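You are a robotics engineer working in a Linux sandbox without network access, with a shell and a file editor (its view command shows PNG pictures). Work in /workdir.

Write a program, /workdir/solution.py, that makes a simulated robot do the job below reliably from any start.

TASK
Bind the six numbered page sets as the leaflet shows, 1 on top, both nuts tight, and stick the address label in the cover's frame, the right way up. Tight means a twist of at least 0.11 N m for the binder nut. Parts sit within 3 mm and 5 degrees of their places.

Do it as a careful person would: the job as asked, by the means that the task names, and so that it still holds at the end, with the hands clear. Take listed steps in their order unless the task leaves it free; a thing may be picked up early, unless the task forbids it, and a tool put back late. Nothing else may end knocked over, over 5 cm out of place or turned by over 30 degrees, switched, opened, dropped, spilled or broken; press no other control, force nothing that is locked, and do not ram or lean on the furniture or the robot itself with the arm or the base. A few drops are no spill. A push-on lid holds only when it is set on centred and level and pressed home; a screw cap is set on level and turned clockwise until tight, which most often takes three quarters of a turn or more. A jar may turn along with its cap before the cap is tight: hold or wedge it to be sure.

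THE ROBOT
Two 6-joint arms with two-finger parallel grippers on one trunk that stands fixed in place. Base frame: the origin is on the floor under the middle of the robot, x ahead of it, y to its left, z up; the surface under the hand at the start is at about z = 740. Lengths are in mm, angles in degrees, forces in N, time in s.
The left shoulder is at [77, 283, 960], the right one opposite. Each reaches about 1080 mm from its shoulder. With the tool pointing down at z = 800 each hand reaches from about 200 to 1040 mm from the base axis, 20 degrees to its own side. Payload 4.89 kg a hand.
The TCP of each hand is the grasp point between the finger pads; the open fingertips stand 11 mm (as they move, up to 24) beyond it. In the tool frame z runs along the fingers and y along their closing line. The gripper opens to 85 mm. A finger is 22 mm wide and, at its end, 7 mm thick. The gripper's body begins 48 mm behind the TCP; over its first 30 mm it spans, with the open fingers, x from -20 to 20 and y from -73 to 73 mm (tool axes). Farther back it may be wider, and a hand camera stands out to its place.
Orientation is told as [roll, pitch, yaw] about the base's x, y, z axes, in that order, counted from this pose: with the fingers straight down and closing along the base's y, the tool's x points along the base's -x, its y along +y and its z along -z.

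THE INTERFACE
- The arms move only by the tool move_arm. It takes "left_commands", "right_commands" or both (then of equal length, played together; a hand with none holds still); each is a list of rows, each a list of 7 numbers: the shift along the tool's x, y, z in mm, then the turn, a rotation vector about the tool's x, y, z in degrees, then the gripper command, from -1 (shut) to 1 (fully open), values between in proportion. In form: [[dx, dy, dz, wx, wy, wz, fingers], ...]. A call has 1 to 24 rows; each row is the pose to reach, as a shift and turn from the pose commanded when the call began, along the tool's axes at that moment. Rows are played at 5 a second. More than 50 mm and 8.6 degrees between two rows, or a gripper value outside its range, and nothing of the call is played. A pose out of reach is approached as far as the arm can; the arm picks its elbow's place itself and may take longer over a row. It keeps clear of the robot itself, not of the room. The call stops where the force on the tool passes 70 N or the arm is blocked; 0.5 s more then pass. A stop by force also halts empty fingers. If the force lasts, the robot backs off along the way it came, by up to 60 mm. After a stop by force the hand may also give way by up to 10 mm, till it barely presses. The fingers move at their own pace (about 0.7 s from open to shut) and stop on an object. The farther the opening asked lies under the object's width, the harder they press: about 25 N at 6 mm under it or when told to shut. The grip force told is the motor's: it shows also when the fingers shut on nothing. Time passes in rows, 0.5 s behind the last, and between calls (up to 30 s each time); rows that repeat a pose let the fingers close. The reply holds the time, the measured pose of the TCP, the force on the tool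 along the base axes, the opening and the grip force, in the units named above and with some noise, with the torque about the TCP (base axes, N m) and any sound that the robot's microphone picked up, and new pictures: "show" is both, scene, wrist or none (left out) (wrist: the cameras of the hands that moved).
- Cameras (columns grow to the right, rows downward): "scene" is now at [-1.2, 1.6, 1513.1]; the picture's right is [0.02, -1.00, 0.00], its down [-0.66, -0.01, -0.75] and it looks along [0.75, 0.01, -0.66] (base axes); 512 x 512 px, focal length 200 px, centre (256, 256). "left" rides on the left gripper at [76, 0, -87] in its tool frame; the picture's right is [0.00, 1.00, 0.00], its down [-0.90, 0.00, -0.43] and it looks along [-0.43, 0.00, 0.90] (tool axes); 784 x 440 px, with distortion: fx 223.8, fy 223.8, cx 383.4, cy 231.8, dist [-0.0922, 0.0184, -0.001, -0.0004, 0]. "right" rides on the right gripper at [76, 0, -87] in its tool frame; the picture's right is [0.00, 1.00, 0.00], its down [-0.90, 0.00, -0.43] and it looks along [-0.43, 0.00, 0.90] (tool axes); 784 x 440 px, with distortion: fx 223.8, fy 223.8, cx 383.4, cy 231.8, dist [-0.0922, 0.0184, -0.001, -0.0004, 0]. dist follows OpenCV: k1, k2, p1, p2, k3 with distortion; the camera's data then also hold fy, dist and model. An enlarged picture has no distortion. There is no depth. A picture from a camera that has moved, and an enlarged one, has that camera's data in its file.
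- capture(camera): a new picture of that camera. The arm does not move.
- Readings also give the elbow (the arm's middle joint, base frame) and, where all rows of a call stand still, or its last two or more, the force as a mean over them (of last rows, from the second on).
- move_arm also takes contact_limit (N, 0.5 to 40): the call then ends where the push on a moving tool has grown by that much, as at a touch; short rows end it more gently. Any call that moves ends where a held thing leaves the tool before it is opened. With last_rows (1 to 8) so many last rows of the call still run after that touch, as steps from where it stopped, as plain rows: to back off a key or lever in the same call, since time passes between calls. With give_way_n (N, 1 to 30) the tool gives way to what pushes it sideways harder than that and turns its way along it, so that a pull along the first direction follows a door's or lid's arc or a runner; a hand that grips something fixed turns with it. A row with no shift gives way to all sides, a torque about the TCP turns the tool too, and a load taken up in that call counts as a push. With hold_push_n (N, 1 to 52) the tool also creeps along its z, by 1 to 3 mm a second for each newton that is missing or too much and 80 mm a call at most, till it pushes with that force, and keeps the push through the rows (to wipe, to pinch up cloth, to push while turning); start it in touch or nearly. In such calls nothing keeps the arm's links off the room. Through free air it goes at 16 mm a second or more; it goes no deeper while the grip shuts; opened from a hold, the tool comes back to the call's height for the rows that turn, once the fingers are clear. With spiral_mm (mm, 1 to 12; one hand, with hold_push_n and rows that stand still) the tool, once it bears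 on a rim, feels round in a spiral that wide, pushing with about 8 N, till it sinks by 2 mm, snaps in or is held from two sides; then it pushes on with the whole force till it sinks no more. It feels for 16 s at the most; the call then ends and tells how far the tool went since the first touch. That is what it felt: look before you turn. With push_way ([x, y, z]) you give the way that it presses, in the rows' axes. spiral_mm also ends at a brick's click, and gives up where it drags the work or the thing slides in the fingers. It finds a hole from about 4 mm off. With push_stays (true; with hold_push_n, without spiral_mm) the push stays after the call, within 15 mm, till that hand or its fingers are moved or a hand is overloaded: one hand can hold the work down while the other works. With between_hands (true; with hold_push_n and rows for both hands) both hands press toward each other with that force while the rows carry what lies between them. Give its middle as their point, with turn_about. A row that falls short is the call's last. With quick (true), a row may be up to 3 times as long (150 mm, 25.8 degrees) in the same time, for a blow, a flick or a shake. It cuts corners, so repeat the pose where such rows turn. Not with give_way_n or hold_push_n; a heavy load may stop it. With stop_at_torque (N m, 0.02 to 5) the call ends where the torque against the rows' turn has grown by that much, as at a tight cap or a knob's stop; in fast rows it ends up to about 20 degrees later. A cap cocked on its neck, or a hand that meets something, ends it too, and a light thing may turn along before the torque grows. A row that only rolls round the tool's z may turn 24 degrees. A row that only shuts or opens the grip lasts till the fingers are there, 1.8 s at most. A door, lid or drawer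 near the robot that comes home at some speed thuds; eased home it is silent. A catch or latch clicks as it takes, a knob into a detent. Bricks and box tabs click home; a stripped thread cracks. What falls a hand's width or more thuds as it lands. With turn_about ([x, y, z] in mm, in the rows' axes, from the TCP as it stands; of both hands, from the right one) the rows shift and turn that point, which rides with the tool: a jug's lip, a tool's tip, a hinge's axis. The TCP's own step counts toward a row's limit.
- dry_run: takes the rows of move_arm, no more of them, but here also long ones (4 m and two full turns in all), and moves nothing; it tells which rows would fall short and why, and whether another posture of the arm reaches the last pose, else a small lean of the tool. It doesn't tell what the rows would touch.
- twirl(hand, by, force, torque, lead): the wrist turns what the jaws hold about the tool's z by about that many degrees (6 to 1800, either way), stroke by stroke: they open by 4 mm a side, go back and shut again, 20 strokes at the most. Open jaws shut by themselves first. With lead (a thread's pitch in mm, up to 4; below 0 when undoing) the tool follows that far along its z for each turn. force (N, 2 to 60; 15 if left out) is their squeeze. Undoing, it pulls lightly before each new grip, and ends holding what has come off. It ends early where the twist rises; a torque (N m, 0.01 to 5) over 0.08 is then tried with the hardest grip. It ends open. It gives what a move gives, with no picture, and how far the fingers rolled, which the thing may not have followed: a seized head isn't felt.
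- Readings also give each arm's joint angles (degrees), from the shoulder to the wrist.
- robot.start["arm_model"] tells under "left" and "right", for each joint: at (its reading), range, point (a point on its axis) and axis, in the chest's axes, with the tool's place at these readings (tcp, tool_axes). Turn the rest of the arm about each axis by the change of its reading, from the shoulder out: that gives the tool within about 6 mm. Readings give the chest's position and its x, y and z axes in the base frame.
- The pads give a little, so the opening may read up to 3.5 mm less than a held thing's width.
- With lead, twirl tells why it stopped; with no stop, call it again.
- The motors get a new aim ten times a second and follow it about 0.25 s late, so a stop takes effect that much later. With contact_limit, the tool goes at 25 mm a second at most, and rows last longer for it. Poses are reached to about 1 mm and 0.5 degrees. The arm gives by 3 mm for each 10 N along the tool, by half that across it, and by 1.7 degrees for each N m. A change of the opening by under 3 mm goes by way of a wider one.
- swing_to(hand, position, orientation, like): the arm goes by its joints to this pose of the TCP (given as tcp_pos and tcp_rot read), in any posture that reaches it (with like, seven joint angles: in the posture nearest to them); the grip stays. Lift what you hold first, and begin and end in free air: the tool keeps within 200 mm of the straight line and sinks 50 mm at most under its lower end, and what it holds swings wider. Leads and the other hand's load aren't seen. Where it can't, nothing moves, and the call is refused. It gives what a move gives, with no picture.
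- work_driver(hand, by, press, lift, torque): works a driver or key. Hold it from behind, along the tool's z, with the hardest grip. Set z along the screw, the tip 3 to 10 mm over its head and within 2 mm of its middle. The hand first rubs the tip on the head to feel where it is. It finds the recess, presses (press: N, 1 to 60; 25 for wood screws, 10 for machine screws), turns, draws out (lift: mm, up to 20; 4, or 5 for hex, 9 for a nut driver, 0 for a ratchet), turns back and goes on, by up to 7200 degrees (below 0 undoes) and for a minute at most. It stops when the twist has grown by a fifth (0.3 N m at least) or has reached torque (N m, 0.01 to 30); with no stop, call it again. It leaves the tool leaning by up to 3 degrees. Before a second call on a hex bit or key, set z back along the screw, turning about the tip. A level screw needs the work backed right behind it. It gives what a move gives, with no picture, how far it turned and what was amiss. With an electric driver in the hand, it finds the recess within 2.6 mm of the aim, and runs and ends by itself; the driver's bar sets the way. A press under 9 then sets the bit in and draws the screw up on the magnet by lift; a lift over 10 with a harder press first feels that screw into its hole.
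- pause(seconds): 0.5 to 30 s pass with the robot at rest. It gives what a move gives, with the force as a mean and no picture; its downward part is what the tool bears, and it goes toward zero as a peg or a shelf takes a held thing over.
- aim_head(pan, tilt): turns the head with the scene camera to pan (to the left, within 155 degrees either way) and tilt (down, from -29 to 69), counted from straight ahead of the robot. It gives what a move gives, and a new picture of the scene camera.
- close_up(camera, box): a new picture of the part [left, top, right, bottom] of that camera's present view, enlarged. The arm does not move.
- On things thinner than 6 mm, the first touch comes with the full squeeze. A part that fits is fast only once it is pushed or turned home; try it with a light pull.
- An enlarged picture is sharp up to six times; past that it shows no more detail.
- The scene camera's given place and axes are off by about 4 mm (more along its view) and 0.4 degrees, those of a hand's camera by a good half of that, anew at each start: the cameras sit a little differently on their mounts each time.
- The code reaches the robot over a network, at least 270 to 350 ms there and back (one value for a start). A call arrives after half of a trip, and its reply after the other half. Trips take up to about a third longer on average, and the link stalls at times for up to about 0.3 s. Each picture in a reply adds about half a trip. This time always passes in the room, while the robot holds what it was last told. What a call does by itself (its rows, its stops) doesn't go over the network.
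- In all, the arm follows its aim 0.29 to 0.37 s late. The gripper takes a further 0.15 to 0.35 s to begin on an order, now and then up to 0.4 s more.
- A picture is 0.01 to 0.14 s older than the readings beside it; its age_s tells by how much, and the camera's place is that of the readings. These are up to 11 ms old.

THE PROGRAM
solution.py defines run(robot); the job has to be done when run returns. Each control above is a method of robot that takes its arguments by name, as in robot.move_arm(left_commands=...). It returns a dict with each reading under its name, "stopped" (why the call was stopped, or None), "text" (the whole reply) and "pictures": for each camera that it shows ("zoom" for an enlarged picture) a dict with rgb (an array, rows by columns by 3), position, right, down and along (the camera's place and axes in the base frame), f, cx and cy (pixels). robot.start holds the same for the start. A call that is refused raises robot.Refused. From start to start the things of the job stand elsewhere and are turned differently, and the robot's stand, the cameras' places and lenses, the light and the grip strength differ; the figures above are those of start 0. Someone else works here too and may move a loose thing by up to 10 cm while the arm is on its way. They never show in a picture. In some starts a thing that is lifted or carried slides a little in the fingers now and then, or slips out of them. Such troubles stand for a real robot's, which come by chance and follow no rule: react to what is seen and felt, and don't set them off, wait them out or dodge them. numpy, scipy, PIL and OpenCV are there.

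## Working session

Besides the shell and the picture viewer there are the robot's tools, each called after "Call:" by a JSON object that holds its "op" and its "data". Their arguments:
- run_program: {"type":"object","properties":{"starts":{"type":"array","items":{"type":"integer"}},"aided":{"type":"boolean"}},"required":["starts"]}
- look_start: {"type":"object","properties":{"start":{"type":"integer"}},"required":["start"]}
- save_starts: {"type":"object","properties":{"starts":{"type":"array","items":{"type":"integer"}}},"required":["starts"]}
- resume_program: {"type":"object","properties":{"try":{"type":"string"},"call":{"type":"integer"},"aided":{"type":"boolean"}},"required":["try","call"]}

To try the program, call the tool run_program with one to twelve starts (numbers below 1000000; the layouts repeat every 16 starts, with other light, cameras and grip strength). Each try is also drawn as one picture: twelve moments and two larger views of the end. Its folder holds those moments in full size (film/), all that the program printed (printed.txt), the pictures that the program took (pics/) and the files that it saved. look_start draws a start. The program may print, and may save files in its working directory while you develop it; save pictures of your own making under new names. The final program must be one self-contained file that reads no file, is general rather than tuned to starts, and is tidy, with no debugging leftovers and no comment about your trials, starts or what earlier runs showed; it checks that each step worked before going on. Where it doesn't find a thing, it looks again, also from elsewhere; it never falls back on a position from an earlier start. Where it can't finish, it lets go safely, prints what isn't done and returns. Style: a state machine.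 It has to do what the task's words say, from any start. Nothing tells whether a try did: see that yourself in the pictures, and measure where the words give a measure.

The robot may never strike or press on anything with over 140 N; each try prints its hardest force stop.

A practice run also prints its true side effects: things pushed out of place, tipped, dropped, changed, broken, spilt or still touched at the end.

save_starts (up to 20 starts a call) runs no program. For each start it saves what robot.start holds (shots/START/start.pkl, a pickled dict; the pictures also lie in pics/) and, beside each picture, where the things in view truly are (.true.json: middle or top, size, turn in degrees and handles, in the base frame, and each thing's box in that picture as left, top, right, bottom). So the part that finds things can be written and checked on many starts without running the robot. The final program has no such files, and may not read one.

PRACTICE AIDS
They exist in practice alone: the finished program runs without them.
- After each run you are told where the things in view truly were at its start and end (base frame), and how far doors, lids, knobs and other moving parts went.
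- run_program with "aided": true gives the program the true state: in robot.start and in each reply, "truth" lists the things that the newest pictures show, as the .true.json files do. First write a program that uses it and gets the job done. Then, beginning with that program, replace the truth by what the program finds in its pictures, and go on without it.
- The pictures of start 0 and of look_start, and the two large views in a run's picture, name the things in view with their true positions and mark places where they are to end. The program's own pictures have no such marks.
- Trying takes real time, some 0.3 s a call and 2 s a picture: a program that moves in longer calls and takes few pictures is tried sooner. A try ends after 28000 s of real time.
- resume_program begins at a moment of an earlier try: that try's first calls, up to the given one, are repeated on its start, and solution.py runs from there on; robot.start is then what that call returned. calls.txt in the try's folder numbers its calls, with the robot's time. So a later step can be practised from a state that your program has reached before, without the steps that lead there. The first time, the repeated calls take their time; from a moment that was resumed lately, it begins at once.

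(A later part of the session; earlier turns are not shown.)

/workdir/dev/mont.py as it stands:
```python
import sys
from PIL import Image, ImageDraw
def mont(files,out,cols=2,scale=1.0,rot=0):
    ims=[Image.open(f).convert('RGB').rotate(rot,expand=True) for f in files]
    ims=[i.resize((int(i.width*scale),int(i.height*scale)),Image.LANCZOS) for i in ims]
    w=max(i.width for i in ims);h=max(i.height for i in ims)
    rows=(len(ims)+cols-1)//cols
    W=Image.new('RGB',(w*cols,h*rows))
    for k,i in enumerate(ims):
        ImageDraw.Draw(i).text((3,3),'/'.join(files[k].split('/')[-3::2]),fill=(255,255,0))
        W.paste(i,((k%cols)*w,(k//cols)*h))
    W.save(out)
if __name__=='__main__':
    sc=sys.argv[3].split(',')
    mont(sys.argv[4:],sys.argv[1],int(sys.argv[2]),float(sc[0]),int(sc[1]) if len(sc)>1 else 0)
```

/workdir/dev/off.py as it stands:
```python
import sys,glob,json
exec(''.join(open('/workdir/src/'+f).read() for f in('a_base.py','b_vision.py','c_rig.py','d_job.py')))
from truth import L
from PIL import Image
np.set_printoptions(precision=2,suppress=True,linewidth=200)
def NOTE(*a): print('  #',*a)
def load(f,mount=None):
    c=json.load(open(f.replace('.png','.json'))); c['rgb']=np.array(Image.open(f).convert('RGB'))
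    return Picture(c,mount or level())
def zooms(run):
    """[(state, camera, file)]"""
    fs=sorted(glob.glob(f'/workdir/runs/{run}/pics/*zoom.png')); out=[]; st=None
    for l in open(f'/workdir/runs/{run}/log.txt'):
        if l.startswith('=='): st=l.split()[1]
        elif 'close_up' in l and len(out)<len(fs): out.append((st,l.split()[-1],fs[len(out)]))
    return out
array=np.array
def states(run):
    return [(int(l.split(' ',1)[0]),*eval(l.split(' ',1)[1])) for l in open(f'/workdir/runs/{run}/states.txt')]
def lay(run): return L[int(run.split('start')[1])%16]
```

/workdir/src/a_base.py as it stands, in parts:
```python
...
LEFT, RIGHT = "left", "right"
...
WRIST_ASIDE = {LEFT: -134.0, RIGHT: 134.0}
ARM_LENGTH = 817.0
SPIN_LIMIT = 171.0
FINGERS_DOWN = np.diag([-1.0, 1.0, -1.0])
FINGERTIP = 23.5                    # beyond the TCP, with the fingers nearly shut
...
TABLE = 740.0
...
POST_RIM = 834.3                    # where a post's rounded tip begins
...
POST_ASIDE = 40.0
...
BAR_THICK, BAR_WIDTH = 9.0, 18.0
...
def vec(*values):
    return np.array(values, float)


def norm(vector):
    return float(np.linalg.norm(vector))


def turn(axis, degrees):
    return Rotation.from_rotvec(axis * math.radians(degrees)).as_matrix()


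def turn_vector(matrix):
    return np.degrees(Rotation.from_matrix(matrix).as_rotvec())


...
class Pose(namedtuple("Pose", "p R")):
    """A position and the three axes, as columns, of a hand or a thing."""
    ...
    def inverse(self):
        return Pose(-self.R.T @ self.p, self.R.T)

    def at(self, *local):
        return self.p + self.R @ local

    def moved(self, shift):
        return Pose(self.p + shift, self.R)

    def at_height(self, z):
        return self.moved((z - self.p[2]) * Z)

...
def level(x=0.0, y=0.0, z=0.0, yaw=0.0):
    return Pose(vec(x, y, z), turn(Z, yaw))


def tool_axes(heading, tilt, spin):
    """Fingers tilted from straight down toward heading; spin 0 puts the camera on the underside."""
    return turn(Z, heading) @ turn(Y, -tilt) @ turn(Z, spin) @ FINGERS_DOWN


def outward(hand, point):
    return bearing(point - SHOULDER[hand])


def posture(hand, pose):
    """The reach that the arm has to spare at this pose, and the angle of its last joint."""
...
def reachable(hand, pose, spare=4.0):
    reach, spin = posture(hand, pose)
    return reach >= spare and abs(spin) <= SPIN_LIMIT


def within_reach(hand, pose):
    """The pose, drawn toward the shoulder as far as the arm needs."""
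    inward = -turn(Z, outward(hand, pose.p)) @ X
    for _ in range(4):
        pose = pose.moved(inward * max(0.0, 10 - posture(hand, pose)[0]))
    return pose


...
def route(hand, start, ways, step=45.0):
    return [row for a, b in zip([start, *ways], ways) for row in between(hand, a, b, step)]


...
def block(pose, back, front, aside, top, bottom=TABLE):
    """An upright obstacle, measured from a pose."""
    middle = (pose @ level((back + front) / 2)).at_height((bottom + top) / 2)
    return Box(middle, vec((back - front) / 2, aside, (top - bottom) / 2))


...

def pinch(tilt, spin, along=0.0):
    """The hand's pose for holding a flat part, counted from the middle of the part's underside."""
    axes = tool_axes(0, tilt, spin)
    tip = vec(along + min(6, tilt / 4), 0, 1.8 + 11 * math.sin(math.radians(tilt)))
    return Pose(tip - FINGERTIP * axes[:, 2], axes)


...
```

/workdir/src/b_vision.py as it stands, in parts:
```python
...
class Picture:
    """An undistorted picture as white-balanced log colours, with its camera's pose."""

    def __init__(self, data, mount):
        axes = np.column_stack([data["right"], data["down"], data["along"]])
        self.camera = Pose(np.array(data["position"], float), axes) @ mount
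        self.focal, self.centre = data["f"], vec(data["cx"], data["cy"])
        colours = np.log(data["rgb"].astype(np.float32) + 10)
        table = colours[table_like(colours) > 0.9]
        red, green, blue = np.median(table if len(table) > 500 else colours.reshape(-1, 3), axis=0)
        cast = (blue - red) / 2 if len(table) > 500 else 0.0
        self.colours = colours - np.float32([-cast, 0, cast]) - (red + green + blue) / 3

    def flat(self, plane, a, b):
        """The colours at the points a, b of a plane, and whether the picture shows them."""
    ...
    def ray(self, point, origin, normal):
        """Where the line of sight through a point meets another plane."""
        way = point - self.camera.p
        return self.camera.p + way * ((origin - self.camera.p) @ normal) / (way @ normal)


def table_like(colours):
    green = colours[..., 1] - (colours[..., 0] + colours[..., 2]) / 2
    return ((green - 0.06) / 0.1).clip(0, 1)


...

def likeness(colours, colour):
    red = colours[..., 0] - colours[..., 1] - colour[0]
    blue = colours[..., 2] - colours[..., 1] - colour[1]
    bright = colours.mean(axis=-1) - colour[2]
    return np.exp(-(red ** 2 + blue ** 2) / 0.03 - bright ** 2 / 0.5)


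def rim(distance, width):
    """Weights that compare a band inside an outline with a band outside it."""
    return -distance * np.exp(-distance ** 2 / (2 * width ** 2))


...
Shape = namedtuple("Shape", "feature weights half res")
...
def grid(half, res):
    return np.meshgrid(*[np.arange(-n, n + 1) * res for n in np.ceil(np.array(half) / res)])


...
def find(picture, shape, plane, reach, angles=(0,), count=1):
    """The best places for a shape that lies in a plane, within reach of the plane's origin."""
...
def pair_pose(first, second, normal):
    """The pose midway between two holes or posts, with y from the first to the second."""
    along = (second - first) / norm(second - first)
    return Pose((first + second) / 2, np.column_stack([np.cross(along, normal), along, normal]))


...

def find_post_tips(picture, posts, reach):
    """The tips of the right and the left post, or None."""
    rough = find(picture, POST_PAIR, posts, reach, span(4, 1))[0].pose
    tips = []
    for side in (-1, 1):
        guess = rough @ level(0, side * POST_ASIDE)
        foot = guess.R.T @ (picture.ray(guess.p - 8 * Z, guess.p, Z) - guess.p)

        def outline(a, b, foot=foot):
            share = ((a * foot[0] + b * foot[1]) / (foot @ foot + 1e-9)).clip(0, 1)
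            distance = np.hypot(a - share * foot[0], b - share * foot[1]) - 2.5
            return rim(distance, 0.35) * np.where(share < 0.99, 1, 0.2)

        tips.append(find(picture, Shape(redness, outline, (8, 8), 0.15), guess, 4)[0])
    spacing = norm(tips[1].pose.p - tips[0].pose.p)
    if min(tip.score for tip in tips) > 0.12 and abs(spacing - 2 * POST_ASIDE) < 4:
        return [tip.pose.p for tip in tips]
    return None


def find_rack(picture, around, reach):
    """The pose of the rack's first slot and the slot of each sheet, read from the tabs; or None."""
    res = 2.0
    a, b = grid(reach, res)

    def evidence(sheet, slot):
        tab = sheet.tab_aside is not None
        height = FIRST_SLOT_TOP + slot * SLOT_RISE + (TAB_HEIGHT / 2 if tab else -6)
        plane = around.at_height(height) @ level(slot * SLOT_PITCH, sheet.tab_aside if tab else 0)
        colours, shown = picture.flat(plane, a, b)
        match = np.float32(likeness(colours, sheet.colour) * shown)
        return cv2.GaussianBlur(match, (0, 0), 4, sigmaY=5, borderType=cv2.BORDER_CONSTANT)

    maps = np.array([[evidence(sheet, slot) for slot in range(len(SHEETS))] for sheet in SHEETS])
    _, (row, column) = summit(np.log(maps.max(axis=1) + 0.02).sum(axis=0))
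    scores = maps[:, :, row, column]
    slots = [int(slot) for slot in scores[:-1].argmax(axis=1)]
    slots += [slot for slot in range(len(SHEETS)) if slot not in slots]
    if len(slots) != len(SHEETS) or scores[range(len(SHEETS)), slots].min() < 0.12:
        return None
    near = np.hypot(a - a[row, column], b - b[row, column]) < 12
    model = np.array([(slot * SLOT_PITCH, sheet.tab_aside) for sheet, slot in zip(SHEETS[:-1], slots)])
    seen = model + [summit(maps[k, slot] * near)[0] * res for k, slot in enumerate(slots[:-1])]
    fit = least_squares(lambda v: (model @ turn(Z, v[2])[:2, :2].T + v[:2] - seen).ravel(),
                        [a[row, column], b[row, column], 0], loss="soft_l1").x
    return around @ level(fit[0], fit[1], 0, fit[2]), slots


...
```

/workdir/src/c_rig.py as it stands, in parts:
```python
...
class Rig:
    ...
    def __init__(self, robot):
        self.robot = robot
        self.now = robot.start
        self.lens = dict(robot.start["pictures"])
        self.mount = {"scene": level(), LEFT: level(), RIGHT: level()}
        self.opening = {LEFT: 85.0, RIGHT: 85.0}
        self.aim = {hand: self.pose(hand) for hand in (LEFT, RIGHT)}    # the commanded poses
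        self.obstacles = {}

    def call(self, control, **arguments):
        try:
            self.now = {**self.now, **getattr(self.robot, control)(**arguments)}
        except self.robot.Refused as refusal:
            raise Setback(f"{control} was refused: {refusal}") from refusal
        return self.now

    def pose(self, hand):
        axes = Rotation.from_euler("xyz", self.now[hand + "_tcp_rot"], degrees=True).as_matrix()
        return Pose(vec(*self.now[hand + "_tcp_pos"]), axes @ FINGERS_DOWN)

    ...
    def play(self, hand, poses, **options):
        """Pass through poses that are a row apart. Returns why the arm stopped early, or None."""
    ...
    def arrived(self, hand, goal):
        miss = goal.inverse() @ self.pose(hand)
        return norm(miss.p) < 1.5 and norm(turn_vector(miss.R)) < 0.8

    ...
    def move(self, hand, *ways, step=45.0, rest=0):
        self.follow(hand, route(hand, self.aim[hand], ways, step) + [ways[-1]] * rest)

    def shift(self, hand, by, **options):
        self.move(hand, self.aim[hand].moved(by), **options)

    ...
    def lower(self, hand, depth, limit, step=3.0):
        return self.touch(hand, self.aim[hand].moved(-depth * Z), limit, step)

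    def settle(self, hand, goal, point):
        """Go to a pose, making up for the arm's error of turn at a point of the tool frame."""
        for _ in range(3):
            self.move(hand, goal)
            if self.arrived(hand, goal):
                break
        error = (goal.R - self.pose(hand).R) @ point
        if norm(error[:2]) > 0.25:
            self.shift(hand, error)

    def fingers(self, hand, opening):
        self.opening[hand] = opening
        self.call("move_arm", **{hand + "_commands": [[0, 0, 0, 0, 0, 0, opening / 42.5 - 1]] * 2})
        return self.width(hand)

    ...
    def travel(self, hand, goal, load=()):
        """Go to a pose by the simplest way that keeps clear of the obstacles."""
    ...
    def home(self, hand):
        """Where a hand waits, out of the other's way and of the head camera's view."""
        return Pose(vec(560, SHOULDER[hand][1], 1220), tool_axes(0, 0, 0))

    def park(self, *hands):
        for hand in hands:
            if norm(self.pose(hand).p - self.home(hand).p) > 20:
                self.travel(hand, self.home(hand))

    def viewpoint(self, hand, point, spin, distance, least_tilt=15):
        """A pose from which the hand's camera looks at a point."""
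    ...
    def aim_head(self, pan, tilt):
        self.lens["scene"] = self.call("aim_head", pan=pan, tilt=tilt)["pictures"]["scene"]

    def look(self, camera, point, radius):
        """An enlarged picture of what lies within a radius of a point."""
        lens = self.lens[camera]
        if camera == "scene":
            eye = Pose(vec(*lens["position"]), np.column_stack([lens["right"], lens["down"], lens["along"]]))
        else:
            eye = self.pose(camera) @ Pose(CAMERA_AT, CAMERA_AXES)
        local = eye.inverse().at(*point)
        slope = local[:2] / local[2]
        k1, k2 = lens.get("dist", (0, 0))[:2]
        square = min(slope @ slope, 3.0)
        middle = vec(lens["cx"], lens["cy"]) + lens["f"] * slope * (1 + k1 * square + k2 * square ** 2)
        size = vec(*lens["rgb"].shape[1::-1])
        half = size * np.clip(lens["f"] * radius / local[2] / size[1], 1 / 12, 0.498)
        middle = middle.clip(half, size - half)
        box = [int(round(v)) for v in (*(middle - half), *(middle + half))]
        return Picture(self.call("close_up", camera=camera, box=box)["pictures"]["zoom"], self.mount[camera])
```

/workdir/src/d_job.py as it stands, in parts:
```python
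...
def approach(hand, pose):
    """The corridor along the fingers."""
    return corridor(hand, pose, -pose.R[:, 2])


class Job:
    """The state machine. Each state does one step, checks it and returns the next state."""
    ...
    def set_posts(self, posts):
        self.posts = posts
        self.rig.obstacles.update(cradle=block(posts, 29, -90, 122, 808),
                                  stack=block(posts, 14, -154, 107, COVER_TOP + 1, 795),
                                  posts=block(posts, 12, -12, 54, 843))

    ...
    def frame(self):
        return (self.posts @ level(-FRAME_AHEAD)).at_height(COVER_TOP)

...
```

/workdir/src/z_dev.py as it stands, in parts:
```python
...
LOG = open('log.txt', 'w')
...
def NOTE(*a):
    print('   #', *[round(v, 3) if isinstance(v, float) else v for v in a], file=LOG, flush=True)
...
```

```bash
cd /workdir/dev; cat > t11.py <<'E'
from off import *
import pickle
s=states('030_start10')[-1]
class R: start=pickle.load(open('/workdir/shots/10/start.pkl','rb'))
j=Job(R); j.__dict__.update(s[2]); j.rig.__dict__.update({k:v for k,v in s[3].items() if k!='lens'})
rig=j.rig
for spin in (165,150,135,0):
  for x, aside in ((960, 0), (900, -330), (700, -150), (900, 300), (700, 200), (780, -560)):
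    point=vec(x,-200+aside,TABLE); hand=LEFT if point[1]>0 else RIGHT
    p=rig.viewpoint(hand,point,spin if hand==RIGHT else -spin,400,20)
    print(spin,point,hand,p and (p.p,round(math.degrees(math.acos(-p.R[2,2]))),np.round(posture(hand,p))))
p=Pose(vec(495.3,-393.4,966.3),Rotation.from_euler('xyz',[2.9,53.8,-170],degrees=True).as_matrix()@FINGERS_DOWN)
print(posture(RIGHT,p),p.R[:,2])
E
python3 t11.py; grep -n "^14[0-9]" ../runs/030_start10/log.txt | cut -c1-120; ls ../runs/030_start10 ../runs/030_start10/pics | head -20
```

```text
165 [ 960. -200.  740.] right None
165 [ 900. -530.  740.] right None
165 [ 700. -350.  740.] right (array([ 488.46, -389.83,  941.19]), 59, array([699., 171.]))
165 [900. 100. 740.] left None
165 [700.   0. 740.] right None
165 [ 780. -760.  740.] right None
150 [ 960. -200.  740.] right (array([ 922.74, -242.1 , 1029.22]), 20, array([  76., -161.]))
150 [ 900. -530.  740.] right (array([ 850.04, -555.78, 1029.22]), 20, array([ 151., -163.]))
150 [ 700. -350.  740.] right (array([ 657.57, -386.88, 1029.22]), 20, array([ 335., -168.]))
150 [900. 100. 740.] left (array([ 868.24,  146.39, 1029.22]), 20, array([102., 162.]))
150 [700.   0. 740.] right (array([ 678.97,  -52.14, 1029.22]), 20, array([ 226., -164.]))
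150 [ 780. -760.  740.] right (array([ 724.55, -769.26, 1029.22]), 20, array([ 198., -163.]))
135 [ 960. -200.  740.] right (array([ 916.59, -257.27, 1025.74]), 20, array([  86., -147.]))
135 [ 900. -530.  740.] right (array([ 838.82, -567.7 , 1025.74]), 20, array([ 160., -149.]))
135 [ 700. -350.  740.] right (array([ 649.49, -401.12, 1025.74]), 20, array([ 344., -154.]))
135 [900. 100. 740.] left (array([ 864.02,  162.21, 1025.74]), 20, array([112., 148.]))
135 [700.   0. 740.] right (array([ 678.25,  -68.49, 1025.74]), 20, array([ 236., -151.]))
135 [ 780. -760.  740.] right (array([ 710.22, -777.17, 1025.74]), 20, array([ 208., -150.]))
0 [ 960. -200.  740.] right (array([ 805.94, -237.66,  988.31]), 20, array([198., -11.]))
0 [ 900. -530.  740.] right (array([ 742.75, -509.41,  988.31]), 20, array([273., -12.]))
0 [ 700. -350.  740.] right (array([ 542.35, -367.24,  988.31]), 20, array([455., -18.]))
0 [900. 100. 740.] left (array([751.8 , 156.46, 988.31]), 20, array([224.,  11.]))
0 [700.   0. 740.] right (array([567.41, -87.01, 988.31]), 20, array([348., -14.]))
0 [ 780. -760.  740.] right (array([ 636.59, -692.28,  988.31]), 20, array([320., -13.]))
(664.5966832413467, 152.32672422503742) [ 0.8   0.09 -0.59]
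273:140 270.6 close_up right
275:141 276.7 l 16 [559.5, 419.1, 1219.9] [-0.2, -0.3, 0.0] F [-0.2, -0.8, 0.4] T [-0.01, 0.03, 0.01] w 10.1 
276:142 281.1 r 17 [560.5, -419.8, 1220.3] [-0.1, -0.1, 0.3] F [-0.8, -0.3, 0.0] T [0.02, -0.02, 0.02] w 85.5 
277:143 281.1 close_up scene
278:144 281.1 close_up scene
280:145 281.1 close_up scene
281:146 281.1 close_up scene
282:147 281.1 close_up scene
283:148 281.1 close_up scene
284:149 292.0 r 24 [495.3, -393.4, 966.3] [2.9, 53.8, -170.0] F [-0.3, -0.1, -0.4] T [0.02, 0.01, 0.0] w 85.5 
../runs/030_start10:
calls.txt
film
film.png
log.txt
pics
printed.txt
solution.py
states.txt

../runs/030_start10/pics:
000_left.json
000_left.png
000_right.json
000_right.png
000_scene.json
000_scene.png
003_scene.json
003_scene.png
004_zoom.json
```

```bash
cd /workdir; cat src/a_base.py src/b_vision.py src/c_rig.py src/d_job.py src/z_dev.py > solution.py; cat >> solution.py <<'E'
def run(robot):
    job = Job(robot); rig = job.rig
    T = {t['name']: t for t in robot.start['truth']}
    B = T['post binder']['centre']
    job.set_posts(level(B[0] + 62, B[1], POST_RIM))
    rig.obstacles['rack'] = block(level(B[0] - 120, B[1] + 290), 230, -30, 108, 936)
    bar = level(1001, 58, 740, 109) if B[1] > 90 else level(705, 33, 740, 58) if B[1] > 40 else level(695, -38, 740, -96)
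    for hand in (LEFT, RIGHT):
        rig.move(hand, within_reach(hand, rig.aim[hand].at_height(1160)), rig.home(hand))
    if bar.R[1, 0] > 0: bar = bar @ level(yaw=180)
    end = bar.at(62, 0, BAR_THICK)
    best = None
    for tilt, aside, spin in itertools.product(range(20, 62, 6), (0, -25, 25), (90, -90, 150, -150)):
        axes = tool_axes(outward(RIGHT, end) + aside, tilt, spin)
        low = axes @ vec(11 * np.sign(-axes[2, 0]) * (abs(axes[2, 0]) > .05), 7 * np.sign(-axes[2, 1]), FINGERTIP)
        p = Pose(end - low, axes)
        ways = approach(RIGHT, p)
        if all(reachable(RIGHT, w) for w in ways[:2]):
            room = rig.room(route(RIGHT, ways[0], ways[1:], 15) + [p], 0)
            if not best or min(room, 15) > best[0]: best = (min(room, 15), p, tilt, aside, spin)
    NOTE(best)
    p = best[1]; ways = approach(RIGHT, p)
    rig.opening[RIGHT] = 0.0
    rig.travel(RIGHT, ways[4]); rig.move(RIGHT, ways[3], ways[2], ways[1], p.moved(6 * Z))
    rig.lower(RIGHT, 14, 3)
    way = turn(Z, -115) @ X
    start = rig.aim[RIGHT]
    for k in (1, 2, 3):
        rig.play(RIGHT, [rig.aim[RIGHT]] * 2 + route(RIGHT, rig.aim[RIGHT], [rig.aim[RIGHT].moved(50 * way)], 6), hold_push_n=6, push_way=[float(v) for v in -start.R[2]], show='both')
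        print(rig.now['text'][:600], file=LOG)
    rig.shift(RIGHT, 30 * Z)
    rig.park(RIGHT)
    rig.aim_head(0, 42)
E
```

```text
(no output)
```

Call:
{"op": "run_program", "data": {"starts": [1,7], "aided": true}}

```text
start 1: the program crashed; ended at 0 s after 0 calls; force stops 0; side effects: none; picture: runs/032_start1/film.png
truly, at the start (base frame, mm): red page set middle [805.0, 390.0, 839.0], turned -90.0 degrees; orange page set middle [907.0, 390.0, 851.0], turned -90.0 degrees; yellow page set middle [737.0, 390.0, 831.0], turned -90.0 degrees; green page set middle [873.0, 390.0, 847.0], turned -90.0 degrees; blue page set middle [771.0, 390.0, 835.0], turned -90.0 degrees; purple page set middle [839.0, 390.0, 843.0], turned -90.0 degrees; front cover middle [941.0, 390.0, 846.0], turned -90.0 degrees; address label middle [835.0, -320.0, 815.0], turned -69.0 degrees; clamp bar middle [1001.0, 58.0, 744.0], turned 109.0 degrees; binder nut middle [751.0, -170.0, 746.0], turned -49.0 degrees; binder nut middle [740.0, -15.0, 746.0], turned -126.0 degrees
truly, at the end (base frame, mm): red page set middle [805.0, 390.0, 839.0], turned -90.0 degrees; orange page set middle [907.0, 390.0, 851.0], turned -90.0 degrees; yellow page set middle [737.0, 390.0, 831.0], turned -90.0 degrees; green page set middle [873.0, 390.0, 847.0], turned -90.0 degrees; blue page set middle [771.0, 390.0, 835.0], turned -90.0 degrees; purple page set middle [839.0, 390.0, 843.0], turned -90.0 degrees; front cover middle [941.0, 390.0, 846.0], turned -90.0 degrees; address label middle [835.0, -320.0, 815.0], turned -69.0 degrees; clamp bar middle [1001.0, 58.0, 744.0], turned 109.0 degrees; binder nut middle [751.0, -170.0, 746.0], turned -49.0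 degrees; binder nut middle [740.0, -15.0, 746.0], turned -126.0 degrees
Traceback (most recent call last):
  File "solution.py", line 1225, in run
    B = T['post binder']['centre']
        ~^^^^^^^^^^^^^^^
KeyError: 'post binder'

start 7: the program ran to its end; ended at 32 s after 11 calls; force stops 0; side effects: none; picture: runs/032_start7/film.png
truly, at the start (base frame, mm): red page set middle [755.0, 340.0, 839.0], turned -90.0 degrees; orange page set middle [857.0, 340.0, 851.0], turned -90.0 degrees; yellow page set middle [687.0, 340.0, 831.0], turned -90.0 degrees; green page set middle [823.0, 340.0, 847.0], turned -90.0 degrees; blue page set middle [721.0, 340.0, 835.0], turned -90.0 degrees; purple page set middle [789.0, 340.0, 843.0], turned -90.0 degrees; front cover middle [891.0, 340.0, 846.0], turned -90.0 degrees; address label middle [771.0, -290.0, 815.0], turned -98.0 degrees; clamp bar middle [705.0, 33.0, 744.0], turned 58.0 degrees; binder nut middle [778.0, -123.0, 746.0], turned 94.0 degrees; binder nut middle [726.0, -78.0, 746.0], turned -35.0 degrees; post binder middle [810.0, 50.0, 818.0], turned -90.0 degrees
truly, at the end (base frame, mm): red page set middle [755.0, 340.0, 839.0], turned -90.0 degrees; orange page set middle [857.0, 340.0, 851.0], turned -90.0 degrees; yellow page set middle [687.0, 340.0, 831.0], turned -90.0 degrees; green page set middle [823.0, 340.0, 847.0], turned -90.0 degrees; blue page set middle [721.0, 340.0, 835.0], turned -90.0 degrees; purple page set middle [789.0, 340.0, 843.0], turned -90.0 degrees; front cover middle [891.0, 340.0, 846.0], turned -90.0 degrees; address label middle [771.0, -290.0, 815.0], turned -98.0 degrees; clamp bar middle [641.0, -103.0, 744.0], turned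 58.0 degrees; binder nut middle [778.0, -123.0, 746.0], turned 94.0 degrees; binder nut middle [726.0, -78.0, 746.0], turned -35.0 degrees
```

```bash
cd /workdir; cut -c1-200 runs/032_start7/log.txt | grep -v "      T" | head -40; sed -i "s/B = T\['post binder'\]\['centre'\]/B = (860, 100)/" solution.py
```

```text
1 2.0 l 5 [561.0, 419.9, 1218.5] [0.1, 0.0, 0.0] F [-0.4, -0.7, 1.2] T [0.0, -0.04, -0.01] w 85.2 
2 5.5 r 12 [560.2, -418.6, 1220.2] [0.2, 0.0, -0.1] F [0.4, 0.3, 0.3] T [0.01, 0.0, 0.01] w 85.3 
   # (15, Pose(p=array([670.92, -20.38, 773.48]), R=array([[ 0.55, -0.79,  0.29],
       [-0.84, -0.51,  0.19],
       [-0.  , -0.34, -0.94]])), 20, 0, 90)
3 9.9 r 15 [654.6, -32.5, 924.4] [-19.8, 0.0, 123.2] F [0.2, 0.2, 0.5] T [0.01, 0.01, -0.04] w 0.2 
4 12.2 r 6 [670.8, -20.1, 778.5] [-20.2, 0.2, 123.2] F [0.0, -0.3, -1.0] T [0.01, 0.01, -0.02] w 0.2 
5 14.1 r 5 [672.1, -19.0, 772.8] [-20.3, 0.1, 123.2] F [0.4, 0.4, 0.1] T [0.01, 0.01, 0.04] w 0.2 stopped in row 5 (right hand): the force on the tool changed by as much as was asked; the commanded po
6 17.3 r 11 [650.8, -63.1, 772.5] [-20.6, 0.1, 123.2] F [0.2, 1.9, 5.2] T [0.08, -0.05, 0.04] w 0.2 
time: 17.3
left_tcp_pos: [560.9, 420.0, 1218.7]
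left_tcp_rot: [0.0, 0.0, 0.0]
left_contact_force: [0.0, 0.5, 0.3]
left_ft_torque: [0.01, 0.02, 0.0]
left_width: 85.2
left_finger_force: 0.0
left_joint angles: [-15.5, -0.2, 0.0, 79.1, 78.8, 90.0, -15.6]
left_elbow: [59.1, 412.8, 1385.6]
right_tcp_pos: [650.8, -63.1, 772.5]
right_tcp_rot: [-20.6, 0.1, 123.2]
right_contact_force: [0.2, 1.9, 5.2]
right_ft_torque: [0.08, -0.05, 0.04]
right_width: 0.2
right_finger_force: 21.8
right_joint angles: [18.1, 39.8, 0.0, 105.4, 165.1, 84.8, -104.2]
right_elbow: [318.1, -329.5, 1290.4]
right joints allow a tur
7 21.0 r 11 [629.6, -108.5, 772.8] [-20.6, 0.1, 123.2] F [0.8, 2.1, 6.5] T [0.13, -0.01, 0.0] w 0.2 
time: 21.0
left_tcp_pos: [560.9, 420.0, 1218.7]
left_tcp_rot: [0.0, 0.0, 0.0]
left_contact_force: [0.2, -1.6, 0.6]
left_ft_torque: [0.02, -0.01, -0.02]
left_width: 85.2
left_finger_force: 0.0
left_joint angles: [-15.5, -0.2, 0.0, 79.1, 78.8, 90.0, -15.6]
left_elbow: [59.1, 412.8, 1385.6]
right_tcp_pos: [629.6, -108.5, 772.8]
right_tcp_rot: [-20.6, 0.1, 123.2]
right_contact_force: [0.8, 2.1, 6.5]
```

Call:
{"op": "run_program", "data": {"starts": [1], "aided": true}}

```text
start 1: the program ran to its end; ended at 33 s after 11 calls; force stops 0; side effects: none; picture: runs/033_start1/film.png
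truly, at the start (base frame, mm): red page set middle [805.0, 390.0, 839.0], turned -90.0 degrees; orange page set middle [907.0, 390.0, 851.0], turned -90.0 degrees; yellow page set middle [737.0, 390.0, 831.0], turned -90.0 degrees; green page set middle [873.0, 390.0, 847.0], turned -90.0 degrees; blue page set middle [771.0, 390.0, 835.0], turned -90.0 degrees; purple page set middle [839.0, 390.0, 843.0], turned -90.0 degrees; front cover middle [941.0, 390.0, 846.0], turned -90.0 degrees; address label middle [835.0, -320.0, 815.0], turned -69.0 degrees; clamp bar middle [1001.0, 58.0, 744.0], turned 109.0 degrees; binder nut middle [751.0, -170.0, 746.0], turned -49.0 degrees; binder nut middle [740.0, -15.0, 746.0], turned -126.0 degrees
truly, at the end (base frame, mm): red page set middle [805.0, 390.0, 839.0], turned -90.0 degrees; orange page set middle [907.0, 390.0, 851.0], turned -90.0 degrees; yellow page set middle [737.0, 390.0, 831.0], turned -90.0 degrees; green page set middle [873.0, 390.0, 847.0], turned -90.0 degrees; blue page set middle [771.0, 390.0, 835.0], turned -90.0 degrees; purple page set middle [839.0, 390.0, 843.0], turned -90.0 degrees; front cover middle [941.0, 390.0, 846.0], turned -90.0 degrees; address label middle [835.0, -320.0, 815.0], turned -69.0 degrees; clamp bar middle [959.0, -76.0, 744.0], turned 87.0 degrees; binder nut middle [751.0, -170.0, 746.0], turned -49.0 degrees; binder nut middle [740.0, -15.0, 746.0], turned -126.0 degrees
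```

```bash
cd /workdir/src; python3 - <<'E'
import re
def sub(f, a, b):
    s = open(f).read(); assert s.count(a) == 1, (f, a, s.count(a)); open(f, 'w').write(s.replace(a, b))
sub('a_base.py', 'ARM_LENGTH = 817.0\n', 'ARM_LENGTH = 817.0\nARM_FOLDED = 290.0\n')
sub('a_base.py', 'return reach >= spare and abs(spin) <= SPIN_LIMIT', 'return spare <= reach <= ARM_LENGTH - ARM_FOLDED and abs(spin) <= SPIN_LIMIT')
sub('a_base.py', '''def pinch(tilt, spin, along=0.0):
    """The hand's pose for holding a flat part, counted from the middle of the part's underside."""
    axes = tool_axes(0, tilt, spin)
    tip = vec(along + min(6, tilt / 4), 0, 1.8 + 11 * math.sin(math.radians(tilt)))
    return Pose(tip - FINGERTIP * axes[:, 2], axes)
''', '''def pinch(tilt, spin):
    """The hand's pose for holding a flat part, counted from the middle of the part's underside."""
    axes = tool_axes(0, tilt, spin)
    tip = vec(min(6, tilt / 4), 0, 1.8 + 11 * math.sin(math.radians(tilt)))
    return Pose(tip - FINGERTIP * axes[:, 2], axes)


def pressing(point, axes):
    """The hand's pose with the lowest edge of its shut fingertips at a point; its x axis lies level."""
    return Pose(point - axes @ vec(0, -7 * np.sign(axes[2, 1]), FINGERTIP), axes)
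''')
sub('b_vision.py', '''    def __init__(self, data, mount):
''', '''    def __init__(self, data, mount, usual):
''')
sub('b_vision.py', '''        colours = np.log(data["rgb"].astype(np.float32) + 10)
        table = colours[table_like(colours) > 0.9]
        red, green, blue = np.median(table if len(table) > 500 else colours.reshape(-1, 3), axis=0)
        cast = (blue - red) / 2 if len(table) > 500 else 0.0
        self.colours = colours - np.float32([-cast, 0, cast]) - (red + green + blue) / 3
''', '''        colours = log_colours(data)
        cast = (usual[2] - usual[0]) / 2
        self.colours = colours - np.float32([-cast, 0, cast]) - table_colour(colours, usual).mean()
''')
sub('b_vision.py', '''def table_like(colours):
    green = colours[..., 1] - (colours[..., 0] + colours[..., 2]) / 2
    return ((green - 0.06) / 0.1).clip(0, 1)
''', '''def log_colours(data):
    return np.log(data["rgb"].astype(np.float32) + 10)


def table_like(colours):
    green = colours[..., 1] - (colours[..., 0] + colours[..., 2]) / 2
    return ((green - 0.06) / 0.1).clip(0, 1)


def table_colour(colours, usual=np.float32([4.2, 4.4, 4.2])):
    """The colour of the dark green table in a picture, or the usual one if too little of it shows."""
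    table = colours[(table_like(colours) > 0.9) & (colours[..., 1] < usual[1] + 0.35)]
    return np.median(table, axis=0) if len(table) > 500 else usual
''')
s = open('b_vision.py').read()
i, j = s.index('def find_post_tips'), s.index('def find_rack')
s = s[:i] + '''def find_post_tip(picture, guess, reach):
    """The tip of a post, or None."""
    foot = guess.R.T @ (picture.ray(guess.p - 8 * Z, guess.p, Z) - guess.p)

    def outline(a, b):
        share = ((a * foot[0] + b * foot[1]) / (foot @ foot + 1e-9)).clip(0, 1)
        distance = np.hypot(a - share * foot[0], b - share * foot[1]) - 2.5
        return rim(distance, 0.35) * np.where(share < 0.99, 1, 0.2)

    tip = find(picture, Shape(standing_out, outline, (8, 8), 0.15), guess, reach)[0]
    NOTE("tip", tip.score)
    return tip.pose.p if tip.score > 0.2 else None


def find_post_tips(picture, posts, reach=4):
    """The tips of the right and the left post, or None."""
    tips = [find_post_tip(picture, posts @ level(0, side * POST_ASIDE), reach) for side in (-1, 1)]
    if all(tip is not None for tip in tips) and abs(norm(tips[1] - tips[0]) - 2 * POST_ASIDE) < 4:
        return tips
    return None


''' + s[j:]
s = s.replace('''def likeness(colours, colour):''', '''def standing_out(colours, res):
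    """How much each point differs from the prevailing colour, with shadows counting less."""
    change = colours - np.median(colours, axis=(0, 1))
    shade = change.mean(axis=-1, keepdims=True)
    return (np.linalg.norm(change - 0.7 * shade, axis=-1) / 0.3).clip(0, 1)


def likeness(colours, colour):''')
open('b_vision.py', 'w').write(s)
sub('c_rig.py', '''        self.mount = {''', '''        self.table = {camera: table_colour(log_colours(data)) for camera, data in self.lens.items()}
        self.mount = {''')
sub('c_rig.py', '''        return Picture(self.call("close_up", camera=camera, box=box)["pictures"]["zoom"], self.mount[camera])
''', '''        data = self.call("close_up", camera=camera, box=box)["pictures"]["zoom"]
        return Picture(data, self.mount[camera], self.table[camera])
''')
sub('c_rig.py', 'norm(miss.p) < 1.5 and norm(turn_vector(miss.R)) < 0.8', 'norm(miss.p) < 2.5 and norm(turn_vector(miss.R)) < 1.2')
s = open('c_rig.py').read()
i, j = s.index('    def settle'), s.index('    def fingers')
s = s[:i] + '''    def settle(self, hand, goal, point):
        """Go to a pose, making up for the arm's sideways error at a point of the tool frame."""
        self.move(hand, goal)
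        for _ in range(3):
            error = (goal.at(*point) - self.pose(hand).at(*point)) * (1, 1, 0)
            if norm(error) < 0.6:
                break
            self.shift(hand, error)
        NOTE("settled", goal.at(*point) - self.pose(hand).at(*point))

''' + s[j:]
open('c_rig.py', 'w').write(s)
E
cd ../dev; python3 - <<'E'
s=open('off.py').read()
s=s.replace('''    return Picture(c,mount or level())''','''    cam=cam or 'scene'
    u=table_colour(log_colours({'rgb':np.array(Image.open(f.rsplit('/',1)[0]+f'/000_{cam}.png').convert('RGB'))}))
    return Picture(c,mount or level(),u)''').replace('def load(f,mount=None):','def load(f,mount=None,cam=None):')
open('off.py','w').write(s)
E
cat > t9.py <<'E'
from off import *
def NOTE(*a): sc.append(round(a[1],2))
for run in ('030_start9','030_start14','030_start0','030_start7','030_start10'):
    zs=[z for z in zooms(run) if z[0]=='check_sheet']
    sts=[s for s in states(run) if s[1]=='check_sheet']
    posts=sts[0][2]['posts']; m=sts[0][3]['mount']['right']
    fs=[z[2] for z in zooms(run) if z[0]=='calibrate'][-1:]+[zs[2*k+1][2] for k in range(len(sts))]
    for f in fs:
        sc=[]
        pic=load(f,m,'right')
        t=find_post_tips(pic,posts)
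        p=t and posts.inverse()@pair_pose(*t,Z)
        print(run,sc,t and (p.p[:2],round(p.yaw,2),round(norm(t[1]-t[0]),2)))
E
python3 t9.py; grep "T post binder" ../runs/030_start14/log.txt | head -12
```

```text
  # tip 0.7497517466545105
  # tip 0.6358616948127747
030_start9 [] (array([ 0.06, -0.02]), 0.12, 80.15)
  # tip 0.31203603744506836
  # tip 0.20414021611213684
030_start9 [] None
  # tip 0.5193033218383789
  # tip 0.5564553141593933
030_start9 [] (array([-0.08,  0.09]), -0.04, 79.78)
  # tip 0.38979455828666687
  # tip 0.389615923166275
030_start9 [] (array([-1.07,  1.96]), -3.59, 76.64)
  # tip 0.6442030072212219
  # tip 0.5992991924285889
030_start9 [] (array([1.51, 0.17]), 0.01, 80.15)
  # tip 0.6304613351821899
  # tip 0.5933203101158142
030_start9 [] (array([1.35, 0.24]), 0.1, 80.18)
  # tip 0.5899308919906616
  # tip 0.5640872120857239
030_start9 [] (array([1.4 , 0.23]), -0.0, 80.06)
  # tip 0.5643148422241211
  # tip 0.5498194694519043
030_start9 [] (array([1.66, 0.31]), 0.09, 80.22)
  # tip 0.7291880249977112
  # tip 0.5008472800254822
030_start14 [] (array([0.07, 0.04]), 0.22, 80.22)
  # tip 0.3610740900039673
  # tip 0.2919805943965912
030_start14 [] (array([-2.03, -0.8 ]), 2.74, 78.39)
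  # tip 0.6129608154296875
  # tip 0.4801965653896332
030_start14 [] (array([ 0.57, -0.41]), -0.14, 79.63)
  # tip 0.345047265291214
  # tip 0.3044379949569702
030_start14 [] (array([-1.59,  1.23]), 3.36, 78.94)
  # tip 0.6476449966430664
  # tip 0.4514031708240509
030_start14 [] (array([0.32, 1.61]), 0.02, 79.82)
  # tip 0.6273179650306702
  # tip 0.4418112337589264
030_start14 [] (array([0.69, 1.15]), 0.26, 80.01)
  # tip 0.6152145862579346
  # tip 0.4380384385585785
030_start14 [] (array([0.68, 1.14]), 0.3, 79.82)
  # tip 0.6336984038352966
  # tip 0.44731253385543823
030_start14 [] (array([1.01, 1.04]), 0.32, 80.17)
  # tip 0.726498007774353
  # tip 0.5455528497695923
030_start0 [] (array([ 0.01, -0.  ]), 0.14, 80.12)
  # tip 0.26937052607536316
  # tip 0.04811354726552963
030_start0 [] None
  # tip 0.7469289302825928
  # tip 0.6346678733825684
030_start7 [] (array([0.09, 0.05]), 0.09, 80.14)
  # tip 0.28034481406211853
  # tip 0.14236333966255188
030_start7 [] None
  # tip 0.4624967873096466
  # tip 0.4781734347343445
030_start7 [] (array([-0.95,  0.6 ]), -0.0, 79.7)
  # tip 0.38223376870155334
  # tip 0.3444884717464447
030_start7 [] (array([-1.13,  1.97]), -3.37, 76.82)
  # tip 0.648801863193512
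  # tip 0.594900369644165
030_start7 [] (array([0.07, 0.27]), 0.05, 80.09)
  # tip 0.6345345377922058
  # tip 0.5839932560920715
030_start7 [] (array([0.41, 0.03]), -0.1, 80.16)
  # tip 0.5787153244018555
  # tip 0.5222268104553223
030_start7 [] (array([ 1.29, -0.07]), 0.01, 80.1)
  # tip 0.5717394351959229
  # tip 0.5431710481643677
030_start7 [] (array([ 1.36, -0.08]), 0.11, 80.2)
  # tip 0.67342609167099
  # tip 0.6583908200263977
030_start10 [] (array([-0.05,  0.06]), 0.12, 80.02)
  # tip 0.3729451298713684
  # tip 0.44089406728744507
030_start10 [] (array([-1.01, -0.39]), -0.3, 79.81)
  # tip 0.5223698616027832
  # tip 0.6395362615585327
030_start10 [] (array([-0.26, -0.39]), -0.19, 79.81)
  # tip 0.3048294484615326
  # tip 0.37187930941581726
030_start10 [] (array([ 0.96, -0.35]), 0.0, 79.89)
  # tip 0.6399898529052734
  # tip 0.6377288699150085
030_start10 [] (array([ 1.04, -0.43]), 0.04, 80.05)
  # tip 0.6333406567573547
  # tip 0.6287607550621033
030_start10 [] (array([ 0.46, -0.51]), 0.04, 80.1)
  # tip 0.5800666809082031
  # tip 0.5877178907394409
030_start10 [] (array([ 0.45, -0.39]), 0.04, 79.98)
  # tip 0.5579243302345276
  # tip 0.5741040110588074
030_start10 [] (array([ 1.57, -0.47]), 0.13, 80.09)
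      T post binder (860.0, -100.0, 818.0) -90.0 0 [800.0, 836.0]
      T post binder (862.0, -100.0, 818.0) -90.0 0 [800.0, 836.0]
      T post binder (861.0, -100.0, 818.0) -90.0 0 [800.0, 836.0]
      T post binder (861.0, -99.0, 818.0) -90.0 0 [800.0, 836.0]
      T post binder (860.0, -99.0, 818.0) -90.0 0 [800.0, 836.0]
```

```bash
cd /workdir/dev; sed -i "s/^def NOTE(\*a): sc.append.*/import off; off.NOTE=lambda *a: sc.append(round(a[1],2))/" t9.py; sed -i 's|change - 0.7 \* shade, axis=-1) / 0.3)|change - 0.8 * shade, axis=-1) / 0.12 - 0.25)|' ../src/b_vision.py; python3 t9.py
```

```text
030_start9 [0.83, 0.72] (array([ 0.16, -0.01]), 0.03, 80.24)
030_start9 [0.59, 0.41] (array([-0.45, -0.02]), -0.1, 79.57)
030_start9 [0.69, 0.65] (array([0.01, 0.07]), -0.02, 79.88)
030_start9 [0.73, 0.64] (array([1.29, 0.24]), -0.05, 79.96)
030_start9 [0.69, 0.61] (array([1.68, 0.18]), 0.09, 80.46)
030_start9 [0.66, 0.61] (array([1.49, 0.24]), 0.14, 80.49)
030_start9 [0.63, 0.59] (array([1.53, 0.23]), 0.04, 80.34)
030_start9 [0.62, 0.59] (array([1.77, 0.3 ]), 0.07, 80.38)
030_start14 [0.8, 0.56] (array([0.2 , 0.03]), 0.15, 80.36)
030_start14 [0.71, 0.53] (array([-0.22, -0.34]), 0.21, 79.41)
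030_start14 [0.81, 0.5] (array([ 0.67, -0.39]), -0.08, 79.99)
030_start14 [0.73, 0.46] (array([0.76, 1.64]), 0.06, 79.63)
030_start14 [0.68, 0.47] (array([0.4 , 1.62]), 0.1, 80.25)
030_start14 [0.64, 0.46] (array([0.77, 1.17]), 0.31, 80.43)
030_start14 [0.67, 0.44] (array([0.8 , 1.16]), 0.27, 80.22)
030_start14 [0.66, 0.45] (array([1.11, 1.01]), 0.17, 80.44)
030_start0 [0.79, 0.61] (array([0.11, 0.02]), 0.1, 80.2)
030_start0 [0.43, 0.07] None
030_start7 [0.83, 0.72] (array([0.2 , 0.04]), 0.06, 80.3)
030_start7 [0.59, 0.21] (array([-0.98,  0.92]), 0.38, 79.45)
030_start7 [0.63, 0.59] (array([-0.87,  0.59]), 0.01, 79.74)
030_start7 [0.7, 0.62] (array([1.02, 0.39]), -0.15, 79.91)
030_start7 [0.7, 0.61] (array([0.23, 0.3 ]), 0.1, 80.41)
030_start7 [0.66, 0.6] (array([0.56, 0.04]), -0.04, 80.5)
030_start7 [0.62, 0.54] (array([ 1.42, -0.06]), 0.05, 80.36)
030_start7 [0.63, 0.57] (array([ 1.47, -0.08]), 0.11, 80.38)
030_start10 [0.7, 0.72] (array([0.05, 0.03]), 0.01, 80.11)
030_start10 [0.7, 0.76] (array([-0.92, -0.38]), -0.32, 79.81)
030_start10 [0.7, 0.75] (array([-0.13, -0.42]), -0.23, 79.94)
030_start10 [0.68, 0.67] (array([ 1.01, -0.36]), -0.02, 79.88)
030_start10 [0.66, 0.66] (array([ 1.21, -0.45]), 0.06, 80.25)
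030_start10 [0.63, 0.64] (array([ 0.61, -0.54]), 0.02, 80.32)
030_start10 [0.63, 0.62] (array([ 0.61, -0.45]), 0.01, 80.19)
030_start10 [0.57, 0.59] (array([ 1.76, -0.54]), 0.09, 80.26)
```

```bash
cd /workdir/dev; cat > t12.py <<'E'
from off import *
tiles=[]
for run in ('030_start0','030_start7','030_start9','030_start14'):
    zs=[z for z in zooms(run) if z[0]=='check_sheet']
    s=[s for s in states(run) if s[1]=='check_sheet'][0]
    pic=load(zs[1][2],s[3]['mount']['right'],'right'); posts=s[2]['posts']
    a,b=grid((12,12),0.15)
    row=[]
    for side in(-1,1):
        c,_=pic.flat(posts@level(0,40*side),a,b)
        row+=[(np.exp(c)*60).clip(0,255).astype(np.uint8), np.dstack([standing_out(c,0)*255]*3).astype(np.uint8)]
    tiles.append(np.hstack(row))
Image.fromarray(np.vstack(tiles)).resize((966,966)).save('/tmp/tips.png')
E
python3 t12.py
```

```text
(no output)
```

View /tmp/tips.png

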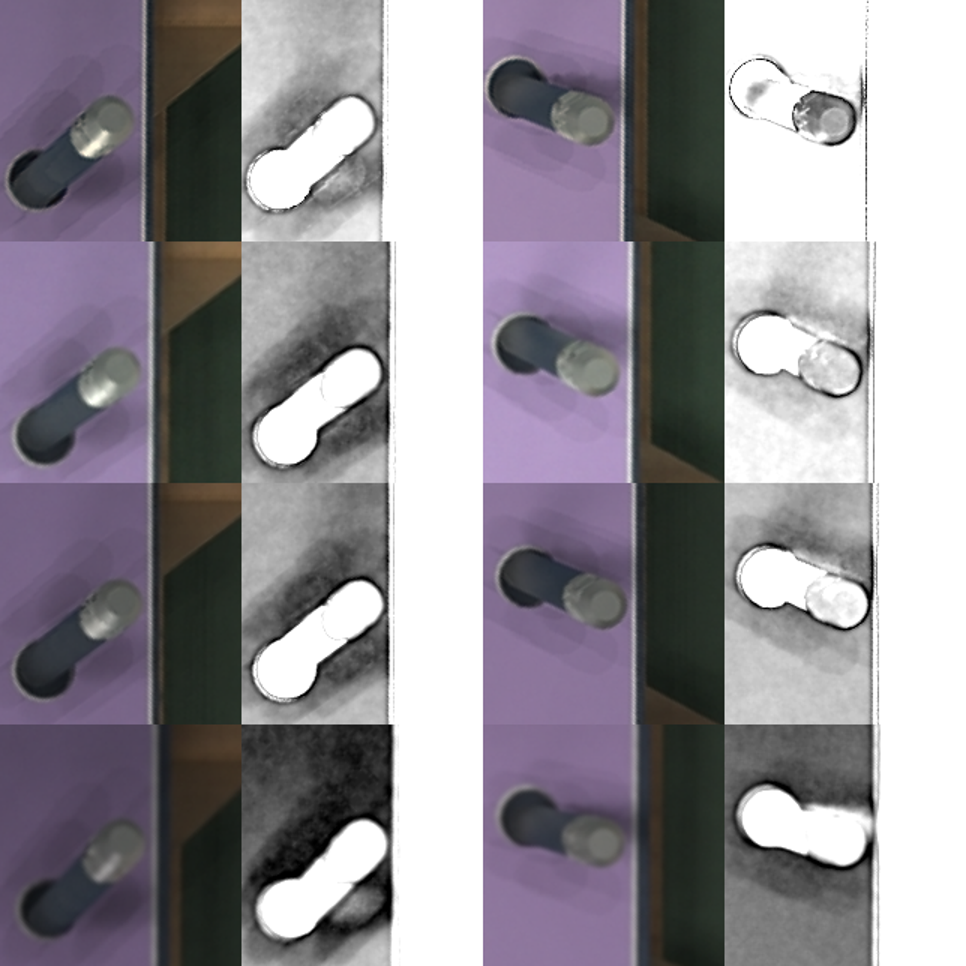

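```bash
cd /workdir/dev; python3 - <<'E'
s=open('../src/b_vision.py').read()
s=s.replace('''differs from the prevailing colour, with''','''differs from the colour on the near side, with''').replace('np.median(colours, axis=(0, 1))','np.median(colours[:, :colours.shape[1] // 2], axis=(0, 1))')
open('../src/b_vision.py','w').write(s)
E
python3 t9.py | awk 'NR%8<3 || /start0/' | head -16; python3 - <<'E'
from off import *
zs=[z for z in zooms('030_start9') if z[0] in('set_bar','set_nut')]
print(zs)
import subprocess
subprocess.run(['python3','mont.py','/tmp/m.png','2','1']+[z[2] for z in zs])
E
```

```text
030_start9 [0.87, 0.7] (array([ 0.2 , -0.03]), 0.06, 80.35)
030_start9 [0.69, 0.54] (array([-0.24,  0.03]), -0.1, 80.07)
030_start9 [0.55, 0.56] (array([1.79, 0.3 ]), 0.11, 80.42)
030_start14 [0.76, 0.54] (array([ 0.22, -0.01]), 0.19, 80.44)
030_start14 [0.73, 0.44] (array([-0.17, -0.18]), 0.26, 79.94)
030_start14 [0.62, 0.44] (array([1.12, 0.99]), 0.19, 80.5)
030_start0 [0.89, 0.59] (array([ 0.14, -0.03]), 0.14, 80.32)
030_start0 [0.79, 0.48] (array([-1.26,  0.02]), 0.21, 80.1)
030_start7 [0.58, 0.55] (array([0.59, 0.06]), -0.01, 80.56)
030_start7 [0.49, 0.5] (array([ 1.47, -0.06]), 0.1, 80.44)
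030_start7 [0.54, 0.56] (array([ 1.5 , -0.08]), 0.15, 80.43)
030_start10 [0.53, 0.56] (array([ 0.71, -0.51]), 0.1, 80.39)
030_start10 [0.51, 0.55] (array([ 0.69, -0.45]), 0.07, 80.28)
030_start10 [0.54, 0.56] (array([ 1.77, -0.54]), 0.11, 80.29)
[('set_bar', 'right', '/workdir/runs/030_start9/pics/175_zoom.png'), ('set_bar', 'right', '/workdir/runs/030_start9/pics/181_zoom.png'), ('set_nut', 'right', '/workdir/runs/030_start9/pics/197_zoom.png'), ('set_nut', 'right', '/workdir/runs/030_start9/pics/271_zoom.png')]
```

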